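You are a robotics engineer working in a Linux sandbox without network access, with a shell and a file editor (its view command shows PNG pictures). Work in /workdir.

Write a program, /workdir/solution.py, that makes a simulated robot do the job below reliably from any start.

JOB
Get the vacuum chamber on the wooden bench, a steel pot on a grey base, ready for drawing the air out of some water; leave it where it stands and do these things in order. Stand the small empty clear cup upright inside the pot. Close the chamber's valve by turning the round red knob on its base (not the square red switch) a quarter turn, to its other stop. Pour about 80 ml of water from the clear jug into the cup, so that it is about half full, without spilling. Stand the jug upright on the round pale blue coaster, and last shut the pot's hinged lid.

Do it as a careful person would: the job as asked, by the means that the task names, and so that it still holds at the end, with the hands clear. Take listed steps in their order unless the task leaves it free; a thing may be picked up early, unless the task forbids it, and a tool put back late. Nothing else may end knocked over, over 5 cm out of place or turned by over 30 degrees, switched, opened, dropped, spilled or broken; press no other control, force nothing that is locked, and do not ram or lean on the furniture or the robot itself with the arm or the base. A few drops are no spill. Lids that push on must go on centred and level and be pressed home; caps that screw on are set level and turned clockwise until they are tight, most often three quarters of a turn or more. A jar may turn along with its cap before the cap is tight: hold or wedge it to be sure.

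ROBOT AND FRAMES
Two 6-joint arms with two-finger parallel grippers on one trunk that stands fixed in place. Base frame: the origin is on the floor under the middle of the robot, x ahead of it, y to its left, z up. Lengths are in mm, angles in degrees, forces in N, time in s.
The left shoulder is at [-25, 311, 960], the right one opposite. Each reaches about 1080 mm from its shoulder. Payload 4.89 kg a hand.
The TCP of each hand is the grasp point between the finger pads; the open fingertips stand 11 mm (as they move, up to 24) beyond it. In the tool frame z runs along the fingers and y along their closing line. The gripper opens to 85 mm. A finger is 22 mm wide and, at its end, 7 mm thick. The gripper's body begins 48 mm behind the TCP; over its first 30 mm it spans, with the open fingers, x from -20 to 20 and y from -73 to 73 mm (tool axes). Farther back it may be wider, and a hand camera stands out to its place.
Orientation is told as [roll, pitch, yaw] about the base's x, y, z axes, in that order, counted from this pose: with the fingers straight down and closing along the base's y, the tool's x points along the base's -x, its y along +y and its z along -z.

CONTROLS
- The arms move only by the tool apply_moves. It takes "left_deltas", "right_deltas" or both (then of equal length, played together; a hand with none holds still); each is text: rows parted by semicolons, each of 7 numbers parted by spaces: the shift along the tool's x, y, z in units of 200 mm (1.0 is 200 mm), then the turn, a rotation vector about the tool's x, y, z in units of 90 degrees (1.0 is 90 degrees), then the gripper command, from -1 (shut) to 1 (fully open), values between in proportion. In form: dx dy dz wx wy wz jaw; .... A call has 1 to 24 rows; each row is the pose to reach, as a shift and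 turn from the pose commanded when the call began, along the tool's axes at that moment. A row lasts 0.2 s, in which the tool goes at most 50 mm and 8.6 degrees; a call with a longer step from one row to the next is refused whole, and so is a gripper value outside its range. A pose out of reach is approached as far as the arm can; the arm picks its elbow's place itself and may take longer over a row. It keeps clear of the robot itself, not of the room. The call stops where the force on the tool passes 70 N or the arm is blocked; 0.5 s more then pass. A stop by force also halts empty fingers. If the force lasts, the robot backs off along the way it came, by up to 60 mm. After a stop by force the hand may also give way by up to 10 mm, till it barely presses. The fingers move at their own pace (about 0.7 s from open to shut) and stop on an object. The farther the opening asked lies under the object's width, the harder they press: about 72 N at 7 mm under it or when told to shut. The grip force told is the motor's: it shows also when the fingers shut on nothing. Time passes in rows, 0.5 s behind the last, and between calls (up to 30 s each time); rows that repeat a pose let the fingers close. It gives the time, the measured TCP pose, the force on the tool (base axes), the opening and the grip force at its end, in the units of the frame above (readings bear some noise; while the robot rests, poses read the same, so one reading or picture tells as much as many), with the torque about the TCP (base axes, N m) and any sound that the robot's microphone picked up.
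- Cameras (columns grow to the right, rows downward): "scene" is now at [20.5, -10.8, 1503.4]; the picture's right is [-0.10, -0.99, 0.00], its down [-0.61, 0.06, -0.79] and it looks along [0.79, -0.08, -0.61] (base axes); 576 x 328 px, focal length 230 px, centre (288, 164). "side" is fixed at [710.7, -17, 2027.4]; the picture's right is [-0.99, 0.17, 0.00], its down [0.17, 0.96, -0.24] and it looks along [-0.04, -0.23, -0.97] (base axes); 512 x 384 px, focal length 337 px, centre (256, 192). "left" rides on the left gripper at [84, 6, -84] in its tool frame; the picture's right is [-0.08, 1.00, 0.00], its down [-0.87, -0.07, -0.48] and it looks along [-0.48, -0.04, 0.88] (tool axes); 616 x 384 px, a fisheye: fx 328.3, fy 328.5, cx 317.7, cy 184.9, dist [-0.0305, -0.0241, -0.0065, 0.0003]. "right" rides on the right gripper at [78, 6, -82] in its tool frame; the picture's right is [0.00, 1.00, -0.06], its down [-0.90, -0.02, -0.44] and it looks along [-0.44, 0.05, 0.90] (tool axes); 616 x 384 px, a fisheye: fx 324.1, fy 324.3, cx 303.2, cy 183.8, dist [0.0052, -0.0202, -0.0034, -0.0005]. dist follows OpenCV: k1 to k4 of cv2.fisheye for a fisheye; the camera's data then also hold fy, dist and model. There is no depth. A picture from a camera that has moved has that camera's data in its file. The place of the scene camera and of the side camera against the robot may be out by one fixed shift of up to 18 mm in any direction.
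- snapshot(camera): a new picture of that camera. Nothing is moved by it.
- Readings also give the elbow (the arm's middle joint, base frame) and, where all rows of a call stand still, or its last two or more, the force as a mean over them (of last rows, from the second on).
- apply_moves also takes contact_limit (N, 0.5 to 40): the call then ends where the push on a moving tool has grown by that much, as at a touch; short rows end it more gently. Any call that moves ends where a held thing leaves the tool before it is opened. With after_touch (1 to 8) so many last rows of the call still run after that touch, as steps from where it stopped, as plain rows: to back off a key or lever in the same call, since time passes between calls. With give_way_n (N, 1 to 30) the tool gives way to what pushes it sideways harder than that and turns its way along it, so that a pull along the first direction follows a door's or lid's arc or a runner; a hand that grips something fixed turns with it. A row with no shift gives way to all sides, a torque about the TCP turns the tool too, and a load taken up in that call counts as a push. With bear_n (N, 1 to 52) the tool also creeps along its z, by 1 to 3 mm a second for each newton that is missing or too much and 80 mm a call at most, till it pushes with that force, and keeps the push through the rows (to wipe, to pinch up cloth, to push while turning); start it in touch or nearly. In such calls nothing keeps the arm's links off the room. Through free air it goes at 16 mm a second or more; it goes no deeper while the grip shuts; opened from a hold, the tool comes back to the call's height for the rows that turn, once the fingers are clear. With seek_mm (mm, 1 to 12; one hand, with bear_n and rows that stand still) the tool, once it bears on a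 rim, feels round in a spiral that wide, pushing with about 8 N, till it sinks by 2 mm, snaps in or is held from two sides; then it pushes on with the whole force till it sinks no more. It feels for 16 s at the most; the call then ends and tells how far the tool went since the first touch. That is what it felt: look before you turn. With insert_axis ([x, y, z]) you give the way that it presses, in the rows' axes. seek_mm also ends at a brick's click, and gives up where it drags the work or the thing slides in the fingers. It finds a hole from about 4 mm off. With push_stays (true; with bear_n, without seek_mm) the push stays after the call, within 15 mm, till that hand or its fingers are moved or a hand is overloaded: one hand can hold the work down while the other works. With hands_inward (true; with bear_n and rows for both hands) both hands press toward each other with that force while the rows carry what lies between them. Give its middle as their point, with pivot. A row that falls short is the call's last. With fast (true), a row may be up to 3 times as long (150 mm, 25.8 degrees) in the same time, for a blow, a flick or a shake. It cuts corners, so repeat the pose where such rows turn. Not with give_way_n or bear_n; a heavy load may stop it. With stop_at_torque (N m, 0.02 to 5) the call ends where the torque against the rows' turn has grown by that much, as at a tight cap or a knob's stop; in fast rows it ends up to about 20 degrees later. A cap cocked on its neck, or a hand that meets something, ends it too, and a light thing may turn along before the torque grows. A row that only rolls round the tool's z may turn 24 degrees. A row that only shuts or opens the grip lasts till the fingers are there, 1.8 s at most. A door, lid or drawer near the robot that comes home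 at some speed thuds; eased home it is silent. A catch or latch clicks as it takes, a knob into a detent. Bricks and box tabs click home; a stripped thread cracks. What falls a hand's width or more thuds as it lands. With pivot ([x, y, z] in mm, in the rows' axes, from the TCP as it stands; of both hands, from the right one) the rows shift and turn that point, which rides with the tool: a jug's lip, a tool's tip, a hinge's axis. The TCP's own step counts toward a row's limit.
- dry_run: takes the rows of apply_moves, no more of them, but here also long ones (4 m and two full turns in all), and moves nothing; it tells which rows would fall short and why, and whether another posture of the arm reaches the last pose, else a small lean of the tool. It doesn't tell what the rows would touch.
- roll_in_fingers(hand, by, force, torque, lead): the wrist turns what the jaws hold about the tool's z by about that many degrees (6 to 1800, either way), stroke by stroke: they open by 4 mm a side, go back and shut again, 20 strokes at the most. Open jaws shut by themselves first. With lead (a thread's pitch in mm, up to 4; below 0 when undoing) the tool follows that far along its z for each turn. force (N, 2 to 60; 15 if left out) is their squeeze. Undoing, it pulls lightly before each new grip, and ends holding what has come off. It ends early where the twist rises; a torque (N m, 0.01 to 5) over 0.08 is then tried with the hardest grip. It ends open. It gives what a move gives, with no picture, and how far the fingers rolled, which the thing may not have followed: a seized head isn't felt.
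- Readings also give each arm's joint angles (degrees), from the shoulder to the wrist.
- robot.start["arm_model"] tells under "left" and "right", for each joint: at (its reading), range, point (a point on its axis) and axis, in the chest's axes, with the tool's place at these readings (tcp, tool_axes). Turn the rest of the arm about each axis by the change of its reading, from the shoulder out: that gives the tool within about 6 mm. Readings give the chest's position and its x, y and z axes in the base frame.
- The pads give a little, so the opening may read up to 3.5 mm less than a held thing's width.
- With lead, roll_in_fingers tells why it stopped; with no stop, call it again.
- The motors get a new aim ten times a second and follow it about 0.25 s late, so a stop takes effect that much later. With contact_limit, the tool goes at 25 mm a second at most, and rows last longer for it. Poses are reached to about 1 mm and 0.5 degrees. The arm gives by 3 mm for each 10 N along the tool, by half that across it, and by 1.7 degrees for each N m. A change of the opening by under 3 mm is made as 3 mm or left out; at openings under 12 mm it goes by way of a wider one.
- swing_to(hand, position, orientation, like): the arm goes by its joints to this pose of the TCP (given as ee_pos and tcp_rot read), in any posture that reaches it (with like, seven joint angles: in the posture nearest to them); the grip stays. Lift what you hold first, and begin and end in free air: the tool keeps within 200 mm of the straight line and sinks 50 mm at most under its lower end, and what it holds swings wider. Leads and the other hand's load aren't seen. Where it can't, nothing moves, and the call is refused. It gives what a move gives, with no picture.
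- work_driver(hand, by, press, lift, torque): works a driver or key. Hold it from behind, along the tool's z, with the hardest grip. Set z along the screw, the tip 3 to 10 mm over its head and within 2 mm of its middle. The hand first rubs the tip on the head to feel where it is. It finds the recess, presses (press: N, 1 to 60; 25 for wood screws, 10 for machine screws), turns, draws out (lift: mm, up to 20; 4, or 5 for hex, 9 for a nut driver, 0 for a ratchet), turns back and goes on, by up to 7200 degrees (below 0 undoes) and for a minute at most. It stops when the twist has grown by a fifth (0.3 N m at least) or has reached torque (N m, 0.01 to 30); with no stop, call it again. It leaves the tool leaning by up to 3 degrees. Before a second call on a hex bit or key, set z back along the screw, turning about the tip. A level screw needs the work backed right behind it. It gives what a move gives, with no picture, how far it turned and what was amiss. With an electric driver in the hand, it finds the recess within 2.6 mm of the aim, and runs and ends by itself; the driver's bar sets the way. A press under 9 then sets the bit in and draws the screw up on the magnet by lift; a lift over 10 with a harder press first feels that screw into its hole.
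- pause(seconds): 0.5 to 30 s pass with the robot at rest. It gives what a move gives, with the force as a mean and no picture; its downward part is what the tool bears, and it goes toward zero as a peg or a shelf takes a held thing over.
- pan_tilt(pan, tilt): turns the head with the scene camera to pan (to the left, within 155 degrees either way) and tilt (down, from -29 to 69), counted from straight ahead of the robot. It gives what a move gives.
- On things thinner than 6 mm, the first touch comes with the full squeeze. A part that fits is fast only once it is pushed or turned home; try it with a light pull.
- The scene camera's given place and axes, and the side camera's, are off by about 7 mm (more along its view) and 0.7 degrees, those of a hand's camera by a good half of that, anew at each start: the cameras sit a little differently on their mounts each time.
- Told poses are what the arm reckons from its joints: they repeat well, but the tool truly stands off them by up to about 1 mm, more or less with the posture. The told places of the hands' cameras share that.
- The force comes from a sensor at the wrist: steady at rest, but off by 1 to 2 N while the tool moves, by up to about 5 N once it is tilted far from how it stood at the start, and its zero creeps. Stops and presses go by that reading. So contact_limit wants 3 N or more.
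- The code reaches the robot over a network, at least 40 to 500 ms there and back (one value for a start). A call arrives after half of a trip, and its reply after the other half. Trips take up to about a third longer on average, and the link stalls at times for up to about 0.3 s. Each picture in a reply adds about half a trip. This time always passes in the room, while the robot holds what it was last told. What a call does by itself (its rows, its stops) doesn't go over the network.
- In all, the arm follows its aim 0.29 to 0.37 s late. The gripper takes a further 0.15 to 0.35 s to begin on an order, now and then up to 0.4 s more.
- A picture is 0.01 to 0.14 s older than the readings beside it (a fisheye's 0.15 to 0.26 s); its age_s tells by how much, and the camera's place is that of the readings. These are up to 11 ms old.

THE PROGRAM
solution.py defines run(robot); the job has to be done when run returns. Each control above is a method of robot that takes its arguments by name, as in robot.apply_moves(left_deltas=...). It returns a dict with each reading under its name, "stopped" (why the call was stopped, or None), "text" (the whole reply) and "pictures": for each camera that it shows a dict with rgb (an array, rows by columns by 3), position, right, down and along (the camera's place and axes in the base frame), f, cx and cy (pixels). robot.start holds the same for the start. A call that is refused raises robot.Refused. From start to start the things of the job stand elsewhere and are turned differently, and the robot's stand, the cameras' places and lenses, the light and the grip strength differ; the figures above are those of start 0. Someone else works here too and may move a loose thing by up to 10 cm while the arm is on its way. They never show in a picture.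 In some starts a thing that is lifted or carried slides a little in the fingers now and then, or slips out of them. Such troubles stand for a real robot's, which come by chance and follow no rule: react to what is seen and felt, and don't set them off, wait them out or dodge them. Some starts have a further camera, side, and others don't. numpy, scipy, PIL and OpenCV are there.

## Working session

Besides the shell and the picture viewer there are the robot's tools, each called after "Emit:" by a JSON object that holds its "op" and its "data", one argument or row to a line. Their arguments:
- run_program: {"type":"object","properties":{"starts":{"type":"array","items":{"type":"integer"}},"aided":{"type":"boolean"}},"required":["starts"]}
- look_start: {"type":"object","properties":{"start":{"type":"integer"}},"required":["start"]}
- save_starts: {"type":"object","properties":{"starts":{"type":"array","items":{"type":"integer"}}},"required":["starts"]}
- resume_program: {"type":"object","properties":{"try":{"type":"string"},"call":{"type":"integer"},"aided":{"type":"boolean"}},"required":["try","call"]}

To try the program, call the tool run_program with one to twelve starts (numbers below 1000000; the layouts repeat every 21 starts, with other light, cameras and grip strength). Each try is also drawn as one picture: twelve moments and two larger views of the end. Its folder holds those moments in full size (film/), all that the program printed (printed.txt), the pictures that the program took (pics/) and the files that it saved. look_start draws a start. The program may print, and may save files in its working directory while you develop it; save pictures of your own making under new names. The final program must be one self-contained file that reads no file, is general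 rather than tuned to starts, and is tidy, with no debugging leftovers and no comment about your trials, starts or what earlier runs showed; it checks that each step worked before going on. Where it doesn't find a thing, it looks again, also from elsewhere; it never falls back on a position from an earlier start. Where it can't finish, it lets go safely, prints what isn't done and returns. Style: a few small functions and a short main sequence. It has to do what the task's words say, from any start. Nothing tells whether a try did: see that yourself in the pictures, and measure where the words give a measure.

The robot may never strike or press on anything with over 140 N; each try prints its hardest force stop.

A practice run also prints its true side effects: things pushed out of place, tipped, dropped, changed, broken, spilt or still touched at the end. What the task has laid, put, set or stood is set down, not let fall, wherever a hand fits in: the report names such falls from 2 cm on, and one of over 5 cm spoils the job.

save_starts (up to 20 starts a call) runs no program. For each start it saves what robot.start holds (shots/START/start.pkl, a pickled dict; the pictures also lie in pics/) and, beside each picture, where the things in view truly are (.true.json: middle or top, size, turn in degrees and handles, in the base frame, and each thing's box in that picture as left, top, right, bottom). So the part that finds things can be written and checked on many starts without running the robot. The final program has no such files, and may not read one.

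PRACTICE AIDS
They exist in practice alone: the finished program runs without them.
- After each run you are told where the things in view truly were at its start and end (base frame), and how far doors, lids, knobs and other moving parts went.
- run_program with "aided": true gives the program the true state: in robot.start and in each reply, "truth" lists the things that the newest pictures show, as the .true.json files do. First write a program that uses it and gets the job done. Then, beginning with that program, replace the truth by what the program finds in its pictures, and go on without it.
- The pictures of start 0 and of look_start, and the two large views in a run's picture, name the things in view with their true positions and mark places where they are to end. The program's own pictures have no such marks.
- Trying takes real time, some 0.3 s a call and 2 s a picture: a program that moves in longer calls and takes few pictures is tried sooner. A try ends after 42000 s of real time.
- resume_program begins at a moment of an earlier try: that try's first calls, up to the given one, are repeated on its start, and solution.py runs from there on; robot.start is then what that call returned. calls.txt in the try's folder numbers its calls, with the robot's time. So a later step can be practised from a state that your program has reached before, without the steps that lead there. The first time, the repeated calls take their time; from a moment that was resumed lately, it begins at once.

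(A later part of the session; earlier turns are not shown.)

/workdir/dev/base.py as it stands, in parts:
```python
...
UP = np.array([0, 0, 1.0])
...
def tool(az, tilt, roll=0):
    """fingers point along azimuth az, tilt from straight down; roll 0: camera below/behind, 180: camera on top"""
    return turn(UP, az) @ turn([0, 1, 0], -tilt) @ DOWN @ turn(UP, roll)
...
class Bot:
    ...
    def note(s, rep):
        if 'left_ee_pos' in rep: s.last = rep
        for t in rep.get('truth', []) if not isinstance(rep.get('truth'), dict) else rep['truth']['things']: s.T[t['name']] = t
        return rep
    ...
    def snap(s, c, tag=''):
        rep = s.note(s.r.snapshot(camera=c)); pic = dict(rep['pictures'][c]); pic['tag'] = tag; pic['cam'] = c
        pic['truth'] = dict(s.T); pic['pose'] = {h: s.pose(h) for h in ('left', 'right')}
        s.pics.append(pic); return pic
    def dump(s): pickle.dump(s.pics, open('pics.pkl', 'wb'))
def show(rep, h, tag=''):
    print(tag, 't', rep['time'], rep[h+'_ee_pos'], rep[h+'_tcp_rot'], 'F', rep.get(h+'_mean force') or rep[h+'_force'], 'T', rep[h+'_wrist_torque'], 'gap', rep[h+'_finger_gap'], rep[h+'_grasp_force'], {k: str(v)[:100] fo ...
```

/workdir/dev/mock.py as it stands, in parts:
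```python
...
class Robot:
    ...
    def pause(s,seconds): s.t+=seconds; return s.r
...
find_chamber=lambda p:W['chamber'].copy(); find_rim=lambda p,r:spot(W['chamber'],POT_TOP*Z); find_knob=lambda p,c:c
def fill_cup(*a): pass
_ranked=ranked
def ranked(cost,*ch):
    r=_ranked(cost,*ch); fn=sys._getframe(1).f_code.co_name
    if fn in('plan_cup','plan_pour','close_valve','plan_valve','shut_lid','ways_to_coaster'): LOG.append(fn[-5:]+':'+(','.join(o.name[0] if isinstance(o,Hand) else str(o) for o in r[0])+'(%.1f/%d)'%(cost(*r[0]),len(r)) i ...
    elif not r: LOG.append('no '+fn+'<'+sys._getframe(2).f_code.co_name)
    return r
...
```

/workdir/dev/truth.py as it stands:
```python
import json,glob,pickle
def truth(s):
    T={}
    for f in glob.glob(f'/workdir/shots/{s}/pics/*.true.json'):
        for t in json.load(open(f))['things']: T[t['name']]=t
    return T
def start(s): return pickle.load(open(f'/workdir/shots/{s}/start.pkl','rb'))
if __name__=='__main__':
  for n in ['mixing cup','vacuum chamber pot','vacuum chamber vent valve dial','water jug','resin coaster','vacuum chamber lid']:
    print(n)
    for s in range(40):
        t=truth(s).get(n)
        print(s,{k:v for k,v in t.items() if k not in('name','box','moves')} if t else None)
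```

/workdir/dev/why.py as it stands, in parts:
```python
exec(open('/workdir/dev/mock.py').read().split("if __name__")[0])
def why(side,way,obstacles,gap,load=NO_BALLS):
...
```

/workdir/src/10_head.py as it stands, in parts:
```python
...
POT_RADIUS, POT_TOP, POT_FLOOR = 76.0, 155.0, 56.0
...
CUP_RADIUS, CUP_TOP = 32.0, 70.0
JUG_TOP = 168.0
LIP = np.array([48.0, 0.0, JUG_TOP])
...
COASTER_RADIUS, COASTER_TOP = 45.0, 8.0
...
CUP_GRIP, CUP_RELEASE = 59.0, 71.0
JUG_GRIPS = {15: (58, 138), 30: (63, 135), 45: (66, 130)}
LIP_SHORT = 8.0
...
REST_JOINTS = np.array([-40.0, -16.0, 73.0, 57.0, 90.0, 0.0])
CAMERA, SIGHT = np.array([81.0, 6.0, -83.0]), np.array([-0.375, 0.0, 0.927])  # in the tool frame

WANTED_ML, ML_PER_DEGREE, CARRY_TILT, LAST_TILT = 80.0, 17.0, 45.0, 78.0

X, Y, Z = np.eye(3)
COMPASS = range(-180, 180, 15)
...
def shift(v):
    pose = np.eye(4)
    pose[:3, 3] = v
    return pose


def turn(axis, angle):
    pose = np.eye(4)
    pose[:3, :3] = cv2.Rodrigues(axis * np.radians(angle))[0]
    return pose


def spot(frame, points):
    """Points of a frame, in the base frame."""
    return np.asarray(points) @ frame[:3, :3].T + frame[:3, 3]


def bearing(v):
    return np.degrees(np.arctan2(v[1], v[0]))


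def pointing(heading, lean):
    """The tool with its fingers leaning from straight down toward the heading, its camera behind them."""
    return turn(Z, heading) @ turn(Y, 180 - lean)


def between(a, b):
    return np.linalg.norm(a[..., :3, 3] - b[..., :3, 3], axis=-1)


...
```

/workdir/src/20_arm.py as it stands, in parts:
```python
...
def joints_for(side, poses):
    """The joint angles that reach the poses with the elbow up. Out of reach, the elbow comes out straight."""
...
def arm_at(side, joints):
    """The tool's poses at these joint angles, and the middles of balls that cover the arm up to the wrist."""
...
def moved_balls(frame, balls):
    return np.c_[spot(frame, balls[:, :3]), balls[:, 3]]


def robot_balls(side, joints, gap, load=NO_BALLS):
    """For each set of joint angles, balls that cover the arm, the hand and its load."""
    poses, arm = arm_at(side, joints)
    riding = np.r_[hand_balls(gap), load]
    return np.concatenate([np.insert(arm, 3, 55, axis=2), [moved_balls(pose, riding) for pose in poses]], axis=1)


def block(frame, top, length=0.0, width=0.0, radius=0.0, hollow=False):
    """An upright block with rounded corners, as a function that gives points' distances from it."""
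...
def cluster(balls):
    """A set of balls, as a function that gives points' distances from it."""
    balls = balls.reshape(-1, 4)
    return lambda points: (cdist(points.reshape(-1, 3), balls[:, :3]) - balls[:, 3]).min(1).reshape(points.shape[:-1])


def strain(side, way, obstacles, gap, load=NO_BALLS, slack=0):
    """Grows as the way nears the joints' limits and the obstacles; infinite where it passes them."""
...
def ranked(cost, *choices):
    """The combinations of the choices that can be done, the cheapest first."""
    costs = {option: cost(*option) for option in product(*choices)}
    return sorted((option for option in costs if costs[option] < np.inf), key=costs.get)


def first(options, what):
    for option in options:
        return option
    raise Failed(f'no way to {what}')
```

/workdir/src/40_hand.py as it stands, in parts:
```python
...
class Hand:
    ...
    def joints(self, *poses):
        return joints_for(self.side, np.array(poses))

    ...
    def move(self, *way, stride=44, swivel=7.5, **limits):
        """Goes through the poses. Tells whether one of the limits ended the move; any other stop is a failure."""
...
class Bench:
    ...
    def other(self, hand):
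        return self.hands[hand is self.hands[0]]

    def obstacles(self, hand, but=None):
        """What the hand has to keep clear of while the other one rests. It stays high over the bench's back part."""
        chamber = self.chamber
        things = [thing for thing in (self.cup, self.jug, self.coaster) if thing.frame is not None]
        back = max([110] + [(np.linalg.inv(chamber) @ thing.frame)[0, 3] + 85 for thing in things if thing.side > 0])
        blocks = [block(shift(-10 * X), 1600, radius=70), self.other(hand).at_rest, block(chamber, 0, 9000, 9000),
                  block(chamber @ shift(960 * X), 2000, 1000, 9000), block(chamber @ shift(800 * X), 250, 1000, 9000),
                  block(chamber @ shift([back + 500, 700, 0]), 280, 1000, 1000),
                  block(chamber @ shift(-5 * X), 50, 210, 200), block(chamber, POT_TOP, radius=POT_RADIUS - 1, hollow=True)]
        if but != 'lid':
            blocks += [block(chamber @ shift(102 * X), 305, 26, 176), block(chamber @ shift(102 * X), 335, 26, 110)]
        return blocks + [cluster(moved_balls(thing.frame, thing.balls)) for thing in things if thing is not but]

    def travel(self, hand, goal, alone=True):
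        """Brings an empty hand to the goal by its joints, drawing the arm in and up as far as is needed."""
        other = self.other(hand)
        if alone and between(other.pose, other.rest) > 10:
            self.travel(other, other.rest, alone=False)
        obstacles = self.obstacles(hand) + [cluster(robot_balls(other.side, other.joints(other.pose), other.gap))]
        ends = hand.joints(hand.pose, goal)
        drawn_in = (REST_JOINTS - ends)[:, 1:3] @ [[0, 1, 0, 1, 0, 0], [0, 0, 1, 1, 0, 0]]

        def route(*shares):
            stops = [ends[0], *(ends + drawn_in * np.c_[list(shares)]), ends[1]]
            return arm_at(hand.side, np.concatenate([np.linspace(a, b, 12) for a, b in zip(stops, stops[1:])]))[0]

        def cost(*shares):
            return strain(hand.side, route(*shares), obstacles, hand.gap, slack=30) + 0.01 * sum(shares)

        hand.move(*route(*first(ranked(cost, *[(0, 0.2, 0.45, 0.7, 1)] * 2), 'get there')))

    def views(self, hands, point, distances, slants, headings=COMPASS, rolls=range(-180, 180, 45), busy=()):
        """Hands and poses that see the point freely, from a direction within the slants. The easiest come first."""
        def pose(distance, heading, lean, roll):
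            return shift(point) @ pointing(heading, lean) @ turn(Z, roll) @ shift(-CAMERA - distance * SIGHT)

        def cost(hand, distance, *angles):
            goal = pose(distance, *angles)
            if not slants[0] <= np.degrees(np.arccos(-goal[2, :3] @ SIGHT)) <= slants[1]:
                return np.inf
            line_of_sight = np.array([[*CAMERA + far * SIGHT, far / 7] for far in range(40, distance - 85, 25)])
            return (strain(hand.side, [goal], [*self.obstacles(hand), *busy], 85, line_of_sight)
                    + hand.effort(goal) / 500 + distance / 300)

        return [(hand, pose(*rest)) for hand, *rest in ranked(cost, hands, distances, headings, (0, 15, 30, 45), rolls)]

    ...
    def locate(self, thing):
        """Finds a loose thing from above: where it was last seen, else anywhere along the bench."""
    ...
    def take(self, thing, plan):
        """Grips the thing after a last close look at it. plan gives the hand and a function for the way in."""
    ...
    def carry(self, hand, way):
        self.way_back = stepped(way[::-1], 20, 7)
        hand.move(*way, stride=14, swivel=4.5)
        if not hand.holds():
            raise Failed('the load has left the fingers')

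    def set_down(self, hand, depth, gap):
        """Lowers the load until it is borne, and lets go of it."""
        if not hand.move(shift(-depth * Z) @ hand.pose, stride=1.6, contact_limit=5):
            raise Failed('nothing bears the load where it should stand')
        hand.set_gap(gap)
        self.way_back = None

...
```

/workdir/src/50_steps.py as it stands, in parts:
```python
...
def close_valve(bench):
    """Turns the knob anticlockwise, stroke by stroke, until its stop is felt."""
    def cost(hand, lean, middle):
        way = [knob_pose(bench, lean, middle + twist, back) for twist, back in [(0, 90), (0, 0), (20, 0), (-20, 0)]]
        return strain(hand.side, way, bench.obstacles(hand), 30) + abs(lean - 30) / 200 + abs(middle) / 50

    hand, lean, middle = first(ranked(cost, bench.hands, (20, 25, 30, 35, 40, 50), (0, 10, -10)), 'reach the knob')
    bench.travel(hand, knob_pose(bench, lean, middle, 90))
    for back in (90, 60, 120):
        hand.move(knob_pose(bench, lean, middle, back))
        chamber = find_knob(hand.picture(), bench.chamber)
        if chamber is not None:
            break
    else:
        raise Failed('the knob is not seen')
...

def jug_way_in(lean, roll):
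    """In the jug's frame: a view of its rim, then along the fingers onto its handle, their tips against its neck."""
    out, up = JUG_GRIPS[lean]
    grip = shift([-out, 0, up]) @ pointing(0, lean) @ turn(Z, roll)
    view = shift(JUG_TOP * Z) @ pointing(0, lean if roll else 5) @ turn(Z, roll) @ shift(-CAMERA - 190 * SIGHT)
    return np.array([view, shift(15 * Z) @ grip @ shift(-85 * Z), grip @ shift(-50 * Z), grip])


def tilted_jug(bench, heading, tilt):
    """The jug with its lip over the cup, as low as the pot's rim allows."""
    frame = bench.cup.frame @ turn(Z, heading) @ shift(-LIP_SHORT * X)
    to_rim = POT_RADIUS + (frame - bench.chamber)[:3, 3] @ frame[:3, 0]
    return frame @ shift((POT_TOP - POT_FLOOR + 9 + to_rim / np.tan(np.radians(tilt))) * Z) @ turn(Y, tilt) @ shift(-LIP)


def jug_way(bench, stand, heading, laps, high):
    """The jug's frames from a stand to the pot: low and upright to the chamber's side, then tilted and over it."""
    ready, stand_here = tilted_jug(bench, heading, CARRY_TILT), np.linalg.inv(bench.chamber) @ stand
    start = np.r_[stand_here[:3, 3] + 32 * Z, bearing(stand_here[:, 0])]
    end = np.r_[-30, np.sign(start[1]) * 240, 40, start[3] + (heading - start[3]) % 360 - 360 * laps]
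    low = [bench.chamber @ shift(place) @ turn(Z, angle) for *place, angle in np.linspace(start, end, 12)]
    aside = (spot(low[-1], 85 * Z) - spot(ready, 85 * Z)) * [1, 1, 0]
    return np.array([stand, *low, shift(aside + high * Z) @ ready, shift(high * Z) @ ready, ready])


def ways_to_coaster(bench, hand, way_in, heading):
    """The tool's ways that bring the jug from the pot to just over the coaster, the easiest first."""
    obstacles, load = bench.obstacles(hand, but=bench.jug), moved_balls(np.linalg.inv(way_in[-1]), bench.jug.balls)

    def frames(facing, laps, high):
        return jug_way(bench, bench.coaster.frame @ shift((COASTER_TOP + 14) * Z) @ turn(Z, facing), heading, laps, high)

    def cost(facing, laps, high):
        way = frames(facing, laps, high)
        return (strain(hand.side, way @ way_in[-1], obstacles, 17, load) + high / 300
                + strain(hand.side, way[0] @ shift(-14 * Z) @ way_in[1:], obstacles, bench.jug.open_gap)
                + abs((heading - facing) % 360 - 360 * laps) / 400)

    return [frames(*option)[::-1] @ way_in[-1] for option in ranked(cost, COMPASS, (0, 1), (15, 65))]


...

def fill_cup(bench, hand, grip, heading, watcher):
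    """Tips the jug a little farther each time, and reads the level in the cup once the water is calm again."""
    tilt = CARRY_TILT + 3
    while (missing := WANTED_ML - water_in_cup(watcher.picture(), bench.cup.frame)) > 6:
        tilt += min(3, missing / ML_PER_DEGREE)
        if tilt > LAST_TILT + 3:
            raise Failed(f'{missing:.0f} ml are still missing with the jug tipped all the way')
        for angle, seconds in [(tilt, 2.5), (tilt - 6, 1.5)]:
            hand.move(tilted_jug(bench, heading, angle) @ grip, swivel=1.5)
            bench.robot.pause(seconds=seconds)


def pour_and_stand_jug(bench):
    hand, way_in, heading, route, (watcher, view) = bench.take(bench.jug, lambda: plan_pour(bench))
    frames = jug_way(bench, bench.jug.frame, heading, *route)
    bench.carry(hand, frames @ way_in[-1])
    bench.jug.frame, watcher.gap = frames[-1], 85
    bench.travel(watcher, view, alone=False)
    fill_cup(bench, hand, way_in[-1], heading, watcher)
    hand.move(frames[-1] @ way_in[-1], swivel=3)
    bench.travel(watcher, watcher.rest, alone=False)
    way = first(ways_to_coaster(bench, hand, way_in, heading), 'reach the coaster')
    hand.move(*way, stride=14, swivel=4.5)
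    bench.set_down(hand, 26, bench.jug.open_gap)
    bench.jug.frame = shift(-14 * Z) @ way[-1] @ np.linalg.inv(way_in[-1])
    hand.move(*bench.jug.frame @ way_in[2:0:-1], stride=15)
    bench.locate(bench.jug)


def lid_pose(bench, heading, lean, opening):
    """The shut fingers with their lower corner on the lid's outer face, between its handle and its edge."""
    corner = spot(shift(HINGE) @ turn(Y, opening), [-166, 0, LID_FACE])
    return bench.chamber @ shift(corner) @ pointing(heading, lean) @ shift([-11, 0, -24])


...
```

```bash
cd /workdir; python3 - <<'E'
s=open('src/20_arm.py').read()
s+='''

def routes(side, start, goal, obstacles, gap, slack=0):
    """Ways from pose to pose by the joints, with the arm drawn up or aside at either end. The easiest come first."""
    ends = joints_for(side, np.array([start, goal]))
    drawn_up = (REST_JOINTS - ends)[:, 1:3] @ [[0, 1, 0, 1, 0, 0], [0, 0, 1, 1, 0, 0]]

    def way(*detours):
        stops = [end + share * up - [aside, 0, 0, 0, 0, 0] for end, up, (share, aside) in zip(ends, drawn_up, detours)]
        stops = [ends[0], *stops, ends[1]]
        return arm_at(side, np.concatenate([np.linspace(a, b, 12) for a, b in zip(stops, stops[1:])]))[0]

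    def cost(*detours):
        return strain(side, way(*detours), obstacles, gap, slack=slack) + np.sum(detours, axis=0) @ [0.01, 0.0005]

    detours = [(0, 0), (0.2, 0), (0.45, 0), (0.7, 0), (1, 0), (0, 20), (0.3, 20)]
    return (way(*option) for option in ranked(cost, detours, detours))
'''
open('src/20_arm.py','w').write(s)
s=open('src/40_hand.py').read()
a=s.index("        ends = hand.joints(hand.pose, goal)"); b=s.index("    def views")
s=s[:a]+"        hand.move(*first(routes(hand.side, hand.pose, goal, obstacles, hand.gap, slack=20), 'get there'))\n\n"+s[b:]
s=s.replace("block(shift(-10 * X), 1600, radius=70)","block(shift(-40 * X), 1600, radius=35), cluster(HEAD_BALL)")
open('src/40_hand.py','w').write(s)
s=open('src/10_head.py').read()
s=s.replace("\nWANTED_ML","HEAD_BALL = np.array([-10.0, 0.0, 1500.0, 110.0])\n\nWANTED_ML")
s=s.replace("45: (66, 130)}","45: (66, 130), 60: (68, 127)}")
open('src/10_head.py','w').write(s)
s=open('src/50_steps.py').read()
a=s.index("def jug_way_in"); b=s.index("def fill_cup")
s=s[:a]+'''def jug_way_in(lean, roll):
    """In the jug's frame: a view of its rim, then along the fingers onto its handle, their tips against its neck."""
    out, up = JUG_GRIPS[lean]
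    grip = shift([-out, 0, up]) @ pointing(0, lean) @ turn(Z, roll)
    view = shift(JUG_TOP * Z) @ pointing(0, lean if roll else lean / 3) @ turn(Z, roll) @ shift(-CAMERA - 190 * SIGHT)
    return np.array([view, shift(15 * Z) @ grip @ shift(-85 * Z), grip @ shift(-50 * Z), grip])


def jug_strain(bench, hand, way_in, frames):
    """The strain of gripping the jug where the frames begin, and of carrying it through them."""
    obstacles, load = bench.obstacles(hand, but=bench.jug), moved_balls(np.linalg.inv(way_in[-1]), bench.jug.balls)
    return (strain(hand.side, frames[0] @ way_in, obstacles, bench.jug.open_gap)
            + strain(hand.side, frames @ way_in[-1], obstacles, HANDLE_WIDTH, load)
            + between(frames[1:] @ way_in[1], frames[:-1] @ way_in[1]).sum() / 1500)


def tilted_jug(bench, heading, tilt):
    """The jug with its lip over the cup, as low as the pot's rim allows."""
    frame = bench.cup.frame @ turn(Z, heading) @ shift(-LIP_SHORT * X)
    to_rim = POT_RADIUS + (frame - bench.chamber)[:3, 3] @ frame[:3, 0]
    return frame @ shift((POT_TOP - POT_FLOOR + 9 + to_rim / np.tan(np.radians(tilt))) * Z) @ turn(Y, tilt) @ shift(-LIP)


def jug_way(bench, stand, heading, laps):
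    """The jug's frames from a stand to the pot: low and upright to the chamber's side, then tilted and over it."""
    ready, stand_here = tilted_jug(bench, heading, CARRY_TILT), np.linalg.inv(bench.chamber) @ stand
    start = np.r_[stand_here[:3, 3] + 30 * Z, bearing(stand_here[:, 0])]
    end = np.r_[-30, np.sign(start[1]) * 240, 40, start[3] + (heading - start[3]) % 360 - 360 * laps]
    low = [bench.chamber @ shift(place) @ turn(Z, angle) for *place, angle in np.linspace(start, end, 12)]
    aside = (spot(low[-1], 85 * Z) - spot(ready, 85 * Z)) * [1, 1, 0]
    return np.array([stand, shift(14 * Z) @ stand, *low, shift(aside + 10 * Z) @ ready, shift(10 * Z) @ ready, ready])


def ways_to_coaster(bench, hand, way_in, heading):
    """The jug's frames from the pot to the coaster. The easiest ways come first."""
    def frames(facing, laps):
        return jug_way(bench, bench.coaster.frame @ shift(COASTER_TOP * Z) @ turn(Z, facing), heading, laps)

    options = ranked(lambda *option: jug_strain(bench, hand, way_in, frames(*option)), COMPASS, (0, 1))
    return [frames(*option)[::-1] for option in options]


def pour_plans(bench, stand):
    """Each plan is a hand, its way in, the spout's heading, the way round, and the other hand's view of the cup."""
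    def frames(heading, laps):
        return np.r_[jug_way(bench, stand, heading, laps), [tilted_jug(bench, heading, t) for t in (55, 66, LAST_TILT)]]

    def cost(hand, lean, roll, *way):
        return jug_strain(bench, hand, jug_way_in(lean, roll), frames(*way)) + abs(lean - 35) / 100

    for hand, lean, roll, heading, laps in ranked(cost, bench.hands, JUG_GRIPS, (0, 180), range(-105, 106, 15), (0, 1)):
        way_in, watcher = jug_way_in(lean, roll), bench.other(hand)
        busy = cluster(robot_balls(hand.side, hand.joints(*frames(heading, laps)[-4:] @ way_in[-1]), HANDLE_WIDTH,
                                   moved_balls(np.linalg.inv(way_in[-1]), bench.jug.balls)) + [0, 0, 0, 8])
        if ways_to_coaster(bench, hand, way_in, heading):
            for _, view in bench.views([watcher], spot(bench.cup.frame, 45 * Z), [260, 320, 400], (24, 38), busy=[busy])[:8]:
                if list(routes(watcher.side, watcher.rest, view, [*bench.obstacles(watcher, bench.jug), busy], 85)):
                    yield hand, way_in, heading, laps, view


def turn_plans(bench):
    """Each plan is a hand, its way in and the jug's frames that turn it on the spot, to where it can be poured from."""
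    def frames(angle):
        stand = bench.jug.frame
        turning = [stand @ shift(25 * Z) @ turn(Z, part) for part in np.linspace(0, angle, 13)]
        return np.array([stand, *turning, shift(-11 * Z) @ turning[-1], stand @ turn(Z, angle)])

    def cost(hand, lean, roll, angle):
        return jug_strain(bench, hand, jug_way_in(lean, roll), frames(angle))

    for angle in sorted(range(-180, 181, 30), key=abs)[1:]:
        options = ranked(cost, bench.hands, JUG_GRIPS, (0, 180), [angle])
        if options and all(any(pour_plans(bench, frames(angle + error)[-1])) for error in (-10, 10)):
            hand, lean, roll, _ = options[0]
            yield hand, jug_way_in(lean, roll), frames(angle)


'''+s[b:]
a=s.index("def pour_and_stand_jug"); b=s.index("def lid_pose")
s=s[:a]+'''def stand_jug(bench, hand, way_in, frames):
    bench.carry(hand, frames[:-1] @ way_in[-1])
    bench.set_down(hand, 26, bench.jug.open_gap)
    bench.jug.frame = frames[-1]
    hand.move(*frames[-1] @ way_in[2:0:-1], stride=15)
    bench.locate(bench.jug)


def pour_and_stand_jug(bench):
    if not any(pour_plans(bench, bench.jug.frame)):
        stand_jug(bench, *bench.take(bench.jug, lambda: first(turn_plans(bench), 'turn the jug to hand')))
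    hand, way_in, heading, laps, view = bench.take(bench.jug, lambda: first(pour_plans(bench, bench.jug.frame), 'pour'))
    frames, watcher = jug_way(bench, bench.jug.frame, heading, laps), bench.other(hand)
    bench.carry(hand, frames @ way_in[-1])
    bench.jug.frame, watcher.gap = frames[-1], 85
    bench.travel(watcher, view, alone=False)
    fill_cup(bench, hand, way_in[-1], heading, watcher)
    hand.move(frames[-1] @ way_in[-1], swivel=3)
    bench.travel(watcher, watcher.rest, alone=False)
    stand_jug(bench, hand, way_in, first(ways_to_coaster(bench, hand, way_in, heading), 'reach the coaster'))


'''+s[b:]
s=s.replace("(20, 25, 30, 35, 40, 50)","(15, 20, 25, 30, 35, 40, 50)")
open('src/50_steps.py','w').write(s)
s=open('dev/mock.py').read()
s=s.replace("'plan_pour',","'pour_plans','turn_plans',").replace("fn[-5:]","fn[:6]").replace(",'ways_to_coaster'","")
open('dev/mock.py','w').write(s)
E
export OMP_NUM_THREADS=1; python3 dev/mock.py "range(0,21,2)" > dev/o1.txt 2>&1 & python3 dev/mock.py "range(1,21,2)" > dev/o2.txt 2>&1; wait; cat dev/o1.txt dev/o2.txt | sed 's/plan_c[^ ]* //; s/shut_l.*//'
```

```text
Traceback (most recent call last):
  File "/workdir/dev/mock.py", line 55, in <module>
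    try: run(r)
         ~~~^^^
  File "/workdir/src/50_steps.py", line 263, in run
    step(bench)
    ~~~~^^^^^^^
  File "/workdir/src/50_steps.py", line 218, in pour_and_stand_jug
    if not any(pour_plans(bench, bench.jug.frame)):
           ~~~^^^^^^^^^^^^^^^^^^^^^^^^^^^^^^^^^^^^
  File "/workdir/src/50_steps.py", line 170, in pour_plans
    for hand, lean, roll, heading, laps in ranked(cost, bench.hands, JUG_GRIPS, (0, 180), range(-105, 106, 15), (0, 1)):
                                           ~~~~~~^^^^^^^^^^^^^^^^^^^^^^^^^^^^^^^^^^^^^^^^^^^^^^^^^^^^^^^^^^^^^^^^^^^^^^
  File "/workdir/dev/mock.py", line 42, in ranked
    r=_ranked(cost,*ch); fn=sys._getframe(1).f_code.co_name
  File "/workdir/src/20_arm.py", line 90, in ranked
    costs = {option: cost(*option) for option in product(*choices)}
                     ~~~~^^^^^^^^^
  File "/workdir/src/50_steps.py", line 168, in cost
    return jug_strain(bench, hand, jug_way_in(lean, roll), frames(*way)) + abs(lean - 35) / 100
           ~~~~~~~~~~^^^^^^^^^^^^^^^^^^^^^^^^^^^^^^^^^^^^^^^^^^^^^^^^^^^
  File "/workdir/src/50_steps.py", line 132, in jug_strain
    + strain(hand.side, frames @ way_in[-1], obstacles, HANDLE_WIDTH, load)
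                                                        ^^^^^^^^^^^^
NameError: name 'HANDLE_WIDTH' is not defined
Traceback (most recent call last):
  File "/workdir/dev/mock.py", line 55, in <module>
    try: run(r)
         ~~~^^^
  File "/workdir/src/50_steps.py", line 263, in run
    step(bench)
    ~~~~^^^^^^^
  File "/workdir/src/50_steps.py", line 218, in pour_and_stand_jug
    if not any(pour_plans(bench, bench.jug.frame)):
           ~~~^^^^^^^^^^^^^^^^^^^^^^^^^^^^^^^^^^^^
  File "/workdir/src/50_steps.py", line 170, in pour_plans
    for hand, lean, roll, heading, laps in ranked(cost, bench.hands, JUG_GRIPS, (0, 180), range(-105, 106, 15), (0, 1)):
                                           ~~~~~~^^^^^^^^^^^^^^^^^^^^^^^^^^^^^^^^^^^^^^^^^^^^^^^^^^^^^^^^^^^^^^^^^^^^^^
  File "/workdir/dev/mock.py", line 42, in ranked
    r=_ranked(cost,*ch); fn=sys._getframe(1).f_code.co_name
  File "/workdir/src/20_arm.py", line 90, in ranked
    costs = {option: cost(*option) for option in product(*choices)}
                     ~~~~^^^^^^^^^
  File "/workdir/src/50_steps.py", line 168, in cost
    return jug_strain(bench, hand, jug_way_in(lean, roll), frames(*way)) + abs(lean - 35) / 100
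           ~~~~~~~~~~^^^^^^^^^^^^^^^^^^^^^^^^^^^^^^^^^^^^^^^^^^^^^^^^^^^
  File "/workdir/src/50_steps.py", line 132, in jug_strain
    + strain(hand.side, frames @ way_in[-1], obstacles, HANDLE_WIDTH, load)
                                                        ^^^^^^^^^^^^
NameError: name 'HANDLE_WIDTH' is not defined
```

```bash
cd /workdir; sed -i 's/^JUG_TOP = 168.0/JUG_TOP, HANDLE_WIDTH = 168.0, 17.0/' src/10_head.py
export OMP_NUM_THREADS=1; python3 dev/mock.py "range(0,21,2)" > dev/o1.txt 2>&1 & python3 dev/mock.py "range(1,21,2)" > dev/o2.txt 2>&1; wait; cat dev/o1.txt dev/o2.txt | sed 's/plan_c[^ ]* //; s/shut_l.*//'
```

```text
0 t 225 cpu 24 (27, '12 pour_and_stand_jug') no views<locate close_:r,30,0(0.4/36) pour_p:r,30,180,-60,1(1.9/24) no routes<pour_plans no routes<pour_plans no routes<pour_plans pour_p:r,30,180,-60,1(1.9/24) no routes<pour_plans no routes<pour_plans no routes<pour_plans 
2 t 225 cpu 20 (33, '9 look') no views<locate close_:l,30,0(0.4/42) pour_p:l,45,0,-90,1(2.2/22) pour_p:l,45,0,-90,1(2.2/22) 
4 t 222 cpu 21 (37, '10 look') close_:l,30,0(0.4/34) pour_p:l,30,0,-75,1(2.0/46) pour_p:l,30,0,-75,1(2.0/46) 
6 t 236 cpu 18 (27, '12 pour_and_stand_jug') no views<locate close_:r,30,0(0.4/42) pour_p:l,30,0,-90,0(1.8/30) pour_p:l,30,0,-90,0(1.8/30) 
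8 t 248 cpu 27 (36, '10 look') close_:l,30,0(0.5/29) pour_p:l,15,0,-90,0(2.7/7) no routes<pour_plans no routes<pour_plans no routes<pour_plans no routes<pour_plans no routes<pour_plans no routes<pour_plans no routes<pour_plans no routes<pour_plans no routes<pour_plans no routes<pour_plans pour_p:l,15,0,-90,0(2.7/7) no routes<pour_plans no routes<pour_plans no routes<pour_plans no routes<pour_plans no routes<pour_plans no routes<pour_plans no routes<pour_plans no routes<pour_plans no routes<pour_plans no routes<pour_plans 
10 t 237 cpu 25 (34, '9 look') no views<locate close_:l,30,0(0.5/42) pour_p:l,15,0,-75,1(2.1/15) no routes<pour_plans no routes<pour_plans no routes<pour_plans pour_p:l,15,0,-75,1(2.1/15) no routes<pour_plans no routes<pour_plans no routes<pour_plans 
12 t 230 cpu 18 (44, '10 
14 t 228 cpu 21 (23, '1 close_valve') close_:l,20,0(0.7/12) pour_p:l,30,0,-90,1(2.2/27) pour_p:l,30,0,-90,1(2.2/27) 
16 t 227 cpu 24 (33, '9 look') close_:l,30,0(0.4/42) pour_p:l,15,180,-90,0(1.9/9) no routes<pour_plans no routes<pour_plans no routes<pour_plans no routes<pour_plans no routes<pour_plans no routes<pour_plans no routes<pour_plans no routes<pour_plans no routes<pour_plans pour_p:l,15,180,-90,0(1.9/9) no routes<pour_plans no routes<pour_plans no routes<pour_plans no routes<pour_plans no routes<pour_plans no routes<pour_plans no routes<pour_plans no routes<pour_plans no routes<pour_plans 
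18 t 233 cpu 19 (41, '9 pour_and_stand_jug') close_:l,30,0(0.4/42) pour_p:l,45,0,-90,1(1.9/14) pour_p:l,45,0,-90,1(1.9/14) 
20 t 227 cpu 22 (33, '9 look') close_:l,30,0(0.4/42) pour_p:l,30,0,-75,1(1.9/41) pour_p:l,30,0,-75,1(1.9/41) 
1 t 234 cpu 26 (4, '14 pour_and_stand_jug') close_:l,30,0(0.4/39) pour_p:r,30,180,-60,1(1.8/12) no routes<pour_plans no routes<pour_plans no views<pour_plans no routes<pour_plans no routes<pour_plans no views<pour_plans pour_p:r,30,180,-60,1(1.8/12) no routes<pour_plans no routes<pour_plans no views<pour_plans no routes<pour_plans no routes<pour_plans no views<pour_plans 
3 t 227 cpu 27 (34, '10 look') close_:l,30,0(0.5/42) pour_p:l,15,180,-90,0(2.4/4) no routes<pour_plans no routes<pour_plans no routes<pour_plans no routes<pour_plans no routes<pour_plans no routes<pour_plans no routes<pour_plans no routes<pour_plans no routes<pour_plans no routes<pour_plans no routes<pour_plans no routes<pour_plans no routes<pour_plans no routes<pour_plans no routes<pour_plans pour_p:l,15,180,-90,0(2.4/4) no routes<pour_plans no routes<pour_plans no routes<pour_plans no routes<pour_plans no routes<pour_plans no routes<pour_plans no routes<pour_plans no routes<pour_plans no routes<pour_plans no routes<pour_plans no routes<pour_plans no routes<pour_plans no routes<pour_plans no routes<pour_plans no routes<pour_plans 
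5 t 242 cpu 28 (35, '9 look') close_:l,30,0(0.4/33) pour_p:r,30,180,-60,1(1.7/75) no routes<pour_plans no routes<pour_plans no routes<pour_plans no routes<pour_plans no routes<pour_plans no routes<pour_plans no routes<pour_plans no routes<pour_plans no routes<pour_plans pour_p:r,30,180,-60,1(1.7/75) no routes<pour_plans no routes<pour_plans no routes<pour_plans no routes<pour_plans no routes<pour_plans no routes<pour_plans no routes<pour_plans no routes<pour_plans no routes<pour_plans 
7 t 278 cpu 26 (22, '9 pour_and_stand_jug') close_:l,30,0(0.4/42) pour_p:NONE turn_p:NONE turn_p:l,15,0,30(0.7/8) pour_p:NONE turn_p:NONE turn_p:l,15,0,60(0.8/8) pour_p:NONE turn_p:NONE turn_p:l,15,0,90(0.8/4) pour_p:r,60,180,-30,1(3.1/3) pour_p:r,60,180,-15,1(2.9/3) pour_p:r,60,180,-15,1(2.5/3) 
9 t 221 cpu 22 (25, '9 pour_and_stand_jug') no views<locate close_:l,30,0(0.4/42) pour_p:l,30,0,-90,1(1.6/40) pour_p:l,30,0,-90,1(1.6/40) 
11 t 145 cpu 19 (44, '8 look') close_:r,30,0(0.4/39) pour_p:NONE turn_p:l,15,180,-30(0.7/1) pour_p:NONE turn_p:l,15,180,30(0.7/1) pour_p:NONE turn_p:l,15,180,-60(0.8/1) pour_p:NONE turn_p:l,15,180,60(0.8/1) pour_p:NONE turn_p:l,15,180,-90(0.8/1) pour_p:NONE turn_p:l,15,180,90(0.9/1) pour_p:NONE turn_p:l,15,180,-120(0.8/1) pour_p:NONE turn_p:l,15,180,120(1.1/1) pour_p:NONE turn_p:l,15,180,-150(0.9/1) pour_p:NONE turn_p:NONE turn_p:l,15,180,-180(1.1/1) pour_p:NONE turn_p:NONE FAILED no way to turn the jug to hand
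13 t 248 cpu 28 (32, '6 take') close_:l,30,0(0.4/40) pour_p:l,15,180,-105,0(3.0/1) no routes<pour_plans no routes<pour_plans no routes<pour_plans no routes<pour_plans no routes<pour_plans no routes<pour_plans no routes<pour_plans no routes<pour_plans turn_p:NONE turn_p:l,15,180,30(1.3/1) pour_p:l,45,180,-90,0(1.9/35) pour_p:l,45,180,-90,1(1.8/35) pour_p:l,45,180,-90,1(1.8/35) 
15 t 243 cpu 19 (29, '6 look') close_:r,30,0(0.4/30) pour_p:l,15,180,-90,0(2.1/8) no routes<pour_plans pour_p:l,15,180,-90,0(2.1/8) no routes<pour_plans 
17 t 233 cpu 22 (21, '9 pour_and_stand_jug') close_:l,25,0(0.7/21) pour_p:l,45,180,-90,0(2.1/23) no routes<pour_plans no routes<pour_plans pour_p:l,45,180,-90,0(2.1/23) no routes<pour_plans no routes<pour_plans 
19 t 146 cpu 18 (31, '9 look') close_:l,30,0(0.4/42) pour_p:NONE turn_p:l,15,180,-30(1.6/1) pour_p:NONE turn_p:l,15,0,30(0.7/8) pour_p:NONE turn_p:NONE turn_p:l,15,0,60(0.7/8) pour_p:NONE turn_p:NONE turn_p:l,15,0,90(0.8/4) pour_p:NONE turn_p:NONE turn_p:l,15,0,120(0.8/4) pour_p:NONE turn_p:NONE turn_p:l,15,0,150(0.8/4) pour_p:NONE turn_p:NONE turn_p:l,15,0,180(0.9/3) pour_p:NONE FAILED no way to turn the jug to hand
```

```bash
cd /workdir; sed -i 's/60: (68, 127)}/60: (68, 127), 75: (67, 128)}/' src/10_head.py; sed -i 's/abs(lean - 35) \/ 100/abs(lean - 45) \/ 100/' src/50_steps.py
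python3 - <<'E'
s=open('/workdir/dev/mock.py').read()
s=s.replace("    elif not r: LOG","    elif not r and fn!='routes': LOG").replace("def fill_cup(*a): pass","""def fill_cup(b,h,g,hd,w): LOG.append('=> %s lean %d h %d watch d=%d'%(h.name[0],np.degrees(np.arccos(-g[2,2]))+.5,hd,np.linalg.norm(spot(w.pose,CAMERA)-spot(b.cup.frame,45*Z))))""")
open('/workdir/dev/mock.py','w').write(s)
E
export OMP_NUM_THREADS=1; python3 dev/mock.py "range(0,21,2)" > dev/o1.txt 2>&1 & python3 dev/mock.py "range(1,21,2)" > dev/o2.txt 2>&1; wait; cat dev/o1.txt dev/o2.txt | sed 's/plan_c[^ ]* //; s/shut_l:.*//; s/close_:[^ ]* //'
cat > dev/e6.py <<'E'
def run(robot):
    b = Bot(robot); T = b.T; h = 'left'
    J = lambda: (T['water jug']['centre'], T['water jug']['tilt'])
    for r, z, tilt in [(68, 127, 60), (67, 128, 75), (70, 126, 75), (66, 130, 45)]:
        b.snap('scene')
        j = T['water jug']; hd = heading(j['yaw']); o = np.array(j['centre']) - hd * 22.5 - UP * 84
        if j['tilt'] > 3: return
        R = tool(j['yaw'] + 180, tilt); p = o + hd * r + UP * z
        b.move(h, p - R[:, 2] * 90 + UP * 50, R, gap=45); b.move(h, p - R[:, 2] * 50, R)
        show(b.move(h, p, R, step=5, contact_limit=6), h, ('at', r, z, tilt)); print(J())
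        show(b.move(h, gap=0), h, 'shut'); print(J())
        show(b.move(h, p + UP * 18, R, step=8), h, 'up'); print(J()); b.snap(h)
        g = b.last['left_finger_gap']
        for d in (4, 2, 0.5, -1):
            show(b.move(h, gap=g - d), h, d); b.note(robot.pause(seconds=2)); print(J())
        show(b.move(h, p - UP * 5, R, step=1.6, contact_limit=5), h, 'down'); b.move(h, gap=45); b.move(h, p - R[:, 2] * 90, R)
    b.dump()
E
cat dev/base.py dev/e6.py > solution.py
```

```text
0 t 225 cpu 24 (27, '12 pour_and_stand_jug') no views<locate pour_p:r,45,180,-45,1(1.8/34) pour_p:r,45,180,-45,1(1.8/34) => r lean 60 h -15 watch d=259 
2 t 225 cpu 21 (33, '9 look') no views<locate pour_p:l,45,0,-90,1(2.1/36) pour_p:l,45,0,-90,1(2.1/36) => l lean 45 h -90 watch d=259 
4 t 222 cpu 22 (37, '10 look') pour_p:l,30,0,-75,1(2.1/52) pour_p:l,30,0,-75,1(2.1/52) => l lean 30 h -75 watch d=259 
6 t 234 cpu 20 (27, '12 pour_and_stand_jug') no views<locate pour_p:l,45,180,-90,0(1.8/36) pour_p:l,45,180,-90,0(1.8/36) => l lean 45 h -90 watch d=259 
8 t 248 cpu 27 (36, '10 look') pour_p:l,15,0,-90,0(2.8/7) pour_p:l,15,0,-90,0(2.8/7) => l lean 15 h -75 watch d=259 
10 t 237 cpu 25 (34, '9 look') no views<locate pour_p:l,15,0,-75,1(2.2/15) pour_p:l,15,0,-75,1(2.2/15) => l lean 15 h -75 watch d=259 
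12 t 230 cpu 18 (44, '10 shut_lid') pour_p:l,60,180,-90,1(3.3/6) pour_p:l,60,180,-90,1(3.3/6) => l lean 60 h -90 watch d=259 
14 t 227 cpu 22 (21, '6 take') pour_p:l,45,180,-90,1(2.2/30) pour_p:l,45,180,-90,1(2.2/30) => l lean 45 h -90 watch d=259 
16 t 227 cpu 25 (33, '9 look') pour_p:l,15,180,-90,0(2.0/9) pour_p:l,15,180,-90,0(2.0/9) => l lean 15 h -75 watch d=259 
18 t 233 cpu 19 (41, '9 pour_and_stand_jug') pour_p:l,45,0,-90,1(1.8/23) pour_p:l,45,0,-90,1(1.8/23) => l lean 45 h -90 watch d=259 
20 t 227 cpu 22 (33, '9 look') pour_p:l,30,0,-75,1(2.0/49) pour_p:l,30,0,-75,1(2.0/49) => l lean 30 h -75 watch d=259 
1 t 234 cpu 24 (4, '14 pour_and_stand_jug') pour_p:r,45,180,-60,1(1.8/22) no views<pour_plans pour_p:r,45,180,-60,1(1.8/22) no views<pour_plans => r lean 60 h -30 watch d=259 
3 t 227 cpu 28 (34, '10 look') pour_p:l,15,180,-90,0(2.5/4) pour_p:l,15,180,-90,0(2.5/4) => l lean 15 h -75 watch d=319 
5 t 242 cpu 25 (35, '9 look') pour_p:r,45,0,-45,0(1.6/75) pour_p:r,45,0,-45,0(1.6/75) => r lean 45 h -30 watch d=319 
7 t 229 cpu 20 (28, '6 take') pour_p:l,75,180,-90,1(3.0/14) pour_p:l,75,180,-90,1(3.0/14) => l lean 75 h -90 watch d=259 
9 t 221 cpu 23 (25, '9 pour_and_stand_jug') no views<locate pour_p:l,45,180,-90,1(1.6/55) pour_p:l,45,180,-90,1(1.6/55) => l lean 45 h -90 watch d=259 
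11 t 278 cpu 34 (41, '12 take') pour_p:NONE turn_p:l,15,180,-30(0.7/1) pour_p:NONE turn_p:l,15,180,30(0.7/1) pour_p:NONE turn_p:l,15,180,-60(0.8/1) pour_p:NONE turn_p:l,15,180,60(0.8/1) pour_p:NONE turn_p:l,15,180,-90(0.8/1) pour_p:l,75,180,0,1(3.2/11) no views<pour_plans pour_p:NONE turn_p:l,15,180,90(0.9/1) pour_p:l,75,180,-90,0(3.7/4) pour_p:NONE turn_p:l,15,180,-120(0.8/1) pour_p:l,75,180,0,1(3.4/11) no views<pour_plans pour_p:l,75,180,0,1(3.2/11) no views<pour_plans pour_p:l,75,180,0,1(3.2/11) no views<pour_plans => l lean 75 h -15 watch d=319 
13 t 248 cpu 29 (32, '6 take') pour_p:l,15,180,-105,0(3.1/1) turn_p:NONE turn_p:l,15,180,30(1.3/1) pour_p:l,45,180,-90,0(1.8/49) pour_p:l,45,180,-90,1(1.7/49) pour_p:l,45,180,-90,1(1.7/49) => l lean 45 h -90 watch d=259 
15 t 243 cpu 20 (29, '6 look') pour_p:l,15,180,-90,0(2.2/8) pour_p:l,15,180,-90,0(2.2/8) => l lean 15 h -90 watch d=259 
17 t 233 cpu 22 (21, '9 pour_and_stand_jug') pour_p:l,45,180,-90,0(2.0/26) pour_p:l,45,180,-90,0(2.0/26) => l lean 45 h -90 watch d=259 
19 t 230 cpu 18 (31, '12 take') pour_p:l,75,180,-90,1(2.9/12) pour_p:l,75,180,-90,1(2.9/12) => l lean 75 h -90 watch d=259 
```

Emit:
{"op": "run_program", "data": {
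  "starts": [9],
  "aided": true
}}

```text
start 9: the program ran to its end; ended at 119 s after 72 calls; force stops 0; side effects: none; picture: runs/010_start9/film.png
truly, at the start (base frame, mm): mixing cup middle [580.0, -291.0, 838.0], turned -168.0 degrees; vacuum chamber pot top [695.0, 57.0, 859.0], turned -88.0 degrees; vacuum chamber vent valve dial middle [577.0, -16.0, 828.0], turned to 90.0 degrees (shut 0.0, open 90.0); water jug middle [668.0, 394.0, 887.0], turned 95.0 degrees; resin coaster middle [587.0, 247.0, 807.0], turned -13.0 degrees; vacuum chamber lid middle [794.0, 61.0, 1052.0], turned to 95.0 degrees (shut 0.0, open 95.0)
truly, at the end (base frame, mm): mixing cup middle [580.0, -291.0, 838.0], turned -168.0 degrees; vacuum chamber pot top [695.0, 57.0, 859.0], turned -88.0 degrees; vacuum chamber vent valve dial middle [577.0, -16.0, 828.0], turned to 90.0 degrees (shut 0.0, open 90.0); water jug middle [671.0, 377.0, 887.0], turned 89.0 degrees; resin coaster middle [587.0, 247.0, 807.0], turned -13.0 degrees; vacuum chamber lid middle [794.0, 61.0, 1052.0], turned to 95.0 degrees (shut 0.0, open 95.0); switch opener lever middle [830.0, 428.0, 1019.0], turned to 60.0 degrees (shut 60.0, open 0.0); switch opener middle [836.0, 434.0, 869.0], turned -39.0 degrees; rechargeable battery middle [882.0, 649.0, 814.0], turned -87.0 degrees; electric screwdriver middle [652.0, 763.0, 811.0], turned -8.0 degrees; rechargeable battery middle [882.0, 684.0, 814.0], turned -89.0 degrees; battery tray middle [880.0, 685.0, 813.0], turned -88.0 degrees; keyboard switch middle [847.0, 254.0, 815.0], turned -81.0 degrees; lubing brush middle [1000.0, 574.0, 882.0], turned -88.0 degrees; rechargeable battery middle [878.0, 722.0, 814.0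], turned -88.0 degrees; keyboard switch middle [849.0, 218.0, 815.0], turned -87.0 degrees
truly, parts that move: vacuum chamber vent valve dial turns from 0 (shut) to 90 (open) degrees: 90 at the start, 90 to 90 on the way, 90 at the end; vacuum chamber lid turns from 0 (shut) to 95 (open) degrees: 95 at the start, 95 to 95 on the way, 95 at the end; switch opener lever turns from 60 (shut) to 0 (open) degrees: 60 at the start, 60 to 60 on the way, 60 at the end; vacuum chamber pump switch turns from 0 (shut) to 44 (open) degrees: -0 at the start, -0 to -0 on the way, -0 at the end
, 427.4, 928.0] [1.5, -74.8, -83.4] F [1.6, 1.3, -1.3] T [-0.28, 0.03, -0.27] gap 45.0 0.1 {}
([677.0, 380.0, 887.0], 0)
shut t 69.2 [670.3, 426.9, 928.1] [1.8, -74.7, -83.8] F [1.73, 1.31, -1.49] T [-0.19, 0.1, -0.28] gap 18.0 48.0 {}
([676.0, 380.0, 887.0], 0)
up t 70.4 [670.8, 428.0, 946.3] [-0.9, -75.1, -81.2] F [1.5, 0.9, -10.3] T [0.05, 0.04, -0.24] gap 17.7 49.0 {}
([675.0, 389.0, 898.0], 9)
4 t 71.9 [671.2, 427.7, 947.1] [-1.1, -74.9, -80.9] F [1.69, 0.78, -10.26] T [0.05, 0.04, -0.27] gap 17.7 19.9 {}
([675.0, 390.0, 898.0], 9)
2 t 75.2 [671.2, 427.7, 947.1] [-1.1, -74.9, -80.9] F [1.81, 0.71, -10.35] T [0.04, 0.05, -0.27] gap 17.7 19.8 {}
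([675.0, 390.0, 898.0], 9)
0.5 t 79.3 [670.8, 427.7, 946.9] [-1.3, -75.0, -80.7] F [1.84, 0.52, -8.04] T [-0.21, -0.05, -0.28] gap 17.7 0.0 {}
([669.0, 391.0, 897.0], 12)
-1 t 82.7 [670.7, 427.7, 946.9] [-1.4, -75.0, -80.7] F [2.0, 0.62, -6.45] T [-0.21, -0.04, -0.29] gap 17.7 0.0 {}
([669.0, 391.0, 897.0], 12)
down t 88.9 [670.5, 427.0, 924.8] [0.6, -75.2, -82.5] F [1.5, 0.6, -2.0] T [-0.33, -0.02, -0.22] gap 17.7 0.0 {}
('at', 66, 130, 45) t 97.0 [670.9, 424.2, 933.1] [0.0, -44.7, -87.8] F [0.7, 1.6, -1.6] T [-0.35, 0.07, -0.1] gap 45.0 0.1 {}
([672.0, 380.0, 887.0], 0)
shut t 99.0 [671.0, 424.0, 932.9] [-0.4, -44.7, -87.6] F [1.04, 1.55, -1.58] T [-0.4, 0.22, -0.08] gap 16.7 49.4 {}
([673.0, 380.0, 887.0], 0)
up t 100.3 [669.9, 423.6, 950.9] [0.5, -44.7, -88.4] F [1.0, 1.2, -9.7] T [0.17, 0.16, -0.15] gap 16.7 49.2 {}
([672.0, 379.0, 905.0], 1)
4 t 101.8 [669.8, 423.3, 951.0] [0.4, -44.9, -88.3] F [1.2, 1.32, -10.06] T [0.15, 0.13, -0.16] gap 16.7 19.4 {}
([671.0, 379.0, 905.0], 0)
2 t 105.1 [669.9, 423.4, 951.0] [0.4, -44.9, -88.4] F [1.24, 1.38, -10.07] T [0.11, 0.13, -0.17] gap 16.4 17.7 {}
([671.0, 379.0, 905.0], 0)
0.5 t 109.2 [670.2, 423.9, 951.4] [0.7, -45.0, -88.4] F [1.19, 1.06, -3.86] T [-0.29, 0.21, -0.15] gap 23.9 40.6 {}
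([671.0, 378.0, 887.0], 0)
-1 t 113.2 [670.3, 422.8, 951.3] [0.7, -45.0, -88.5] F [1.01, 1.44, -1.83] T [-0.31, 0.13, -0.17] gap 23.9 30.4 {}
([671.0, 377.0, 887.0], 0)
stopped stopped in row 3 (left hand): the force on the tool changed by as much as was asked; the commanded pose now lies on the row's line, as far along as the tool got
down t 116.8 [670.3, 422.9, 951.3] [0.7, -45.0, -88.4] F [0.8, 2.0, -1.4] T [-0.42, 0.06, -0.15] gap 23.9 30.6 {'stopped in row 3 (left hand)': "the force on the tool changed by as much as was asked; the commanded pose now lies on the row's line"}
```

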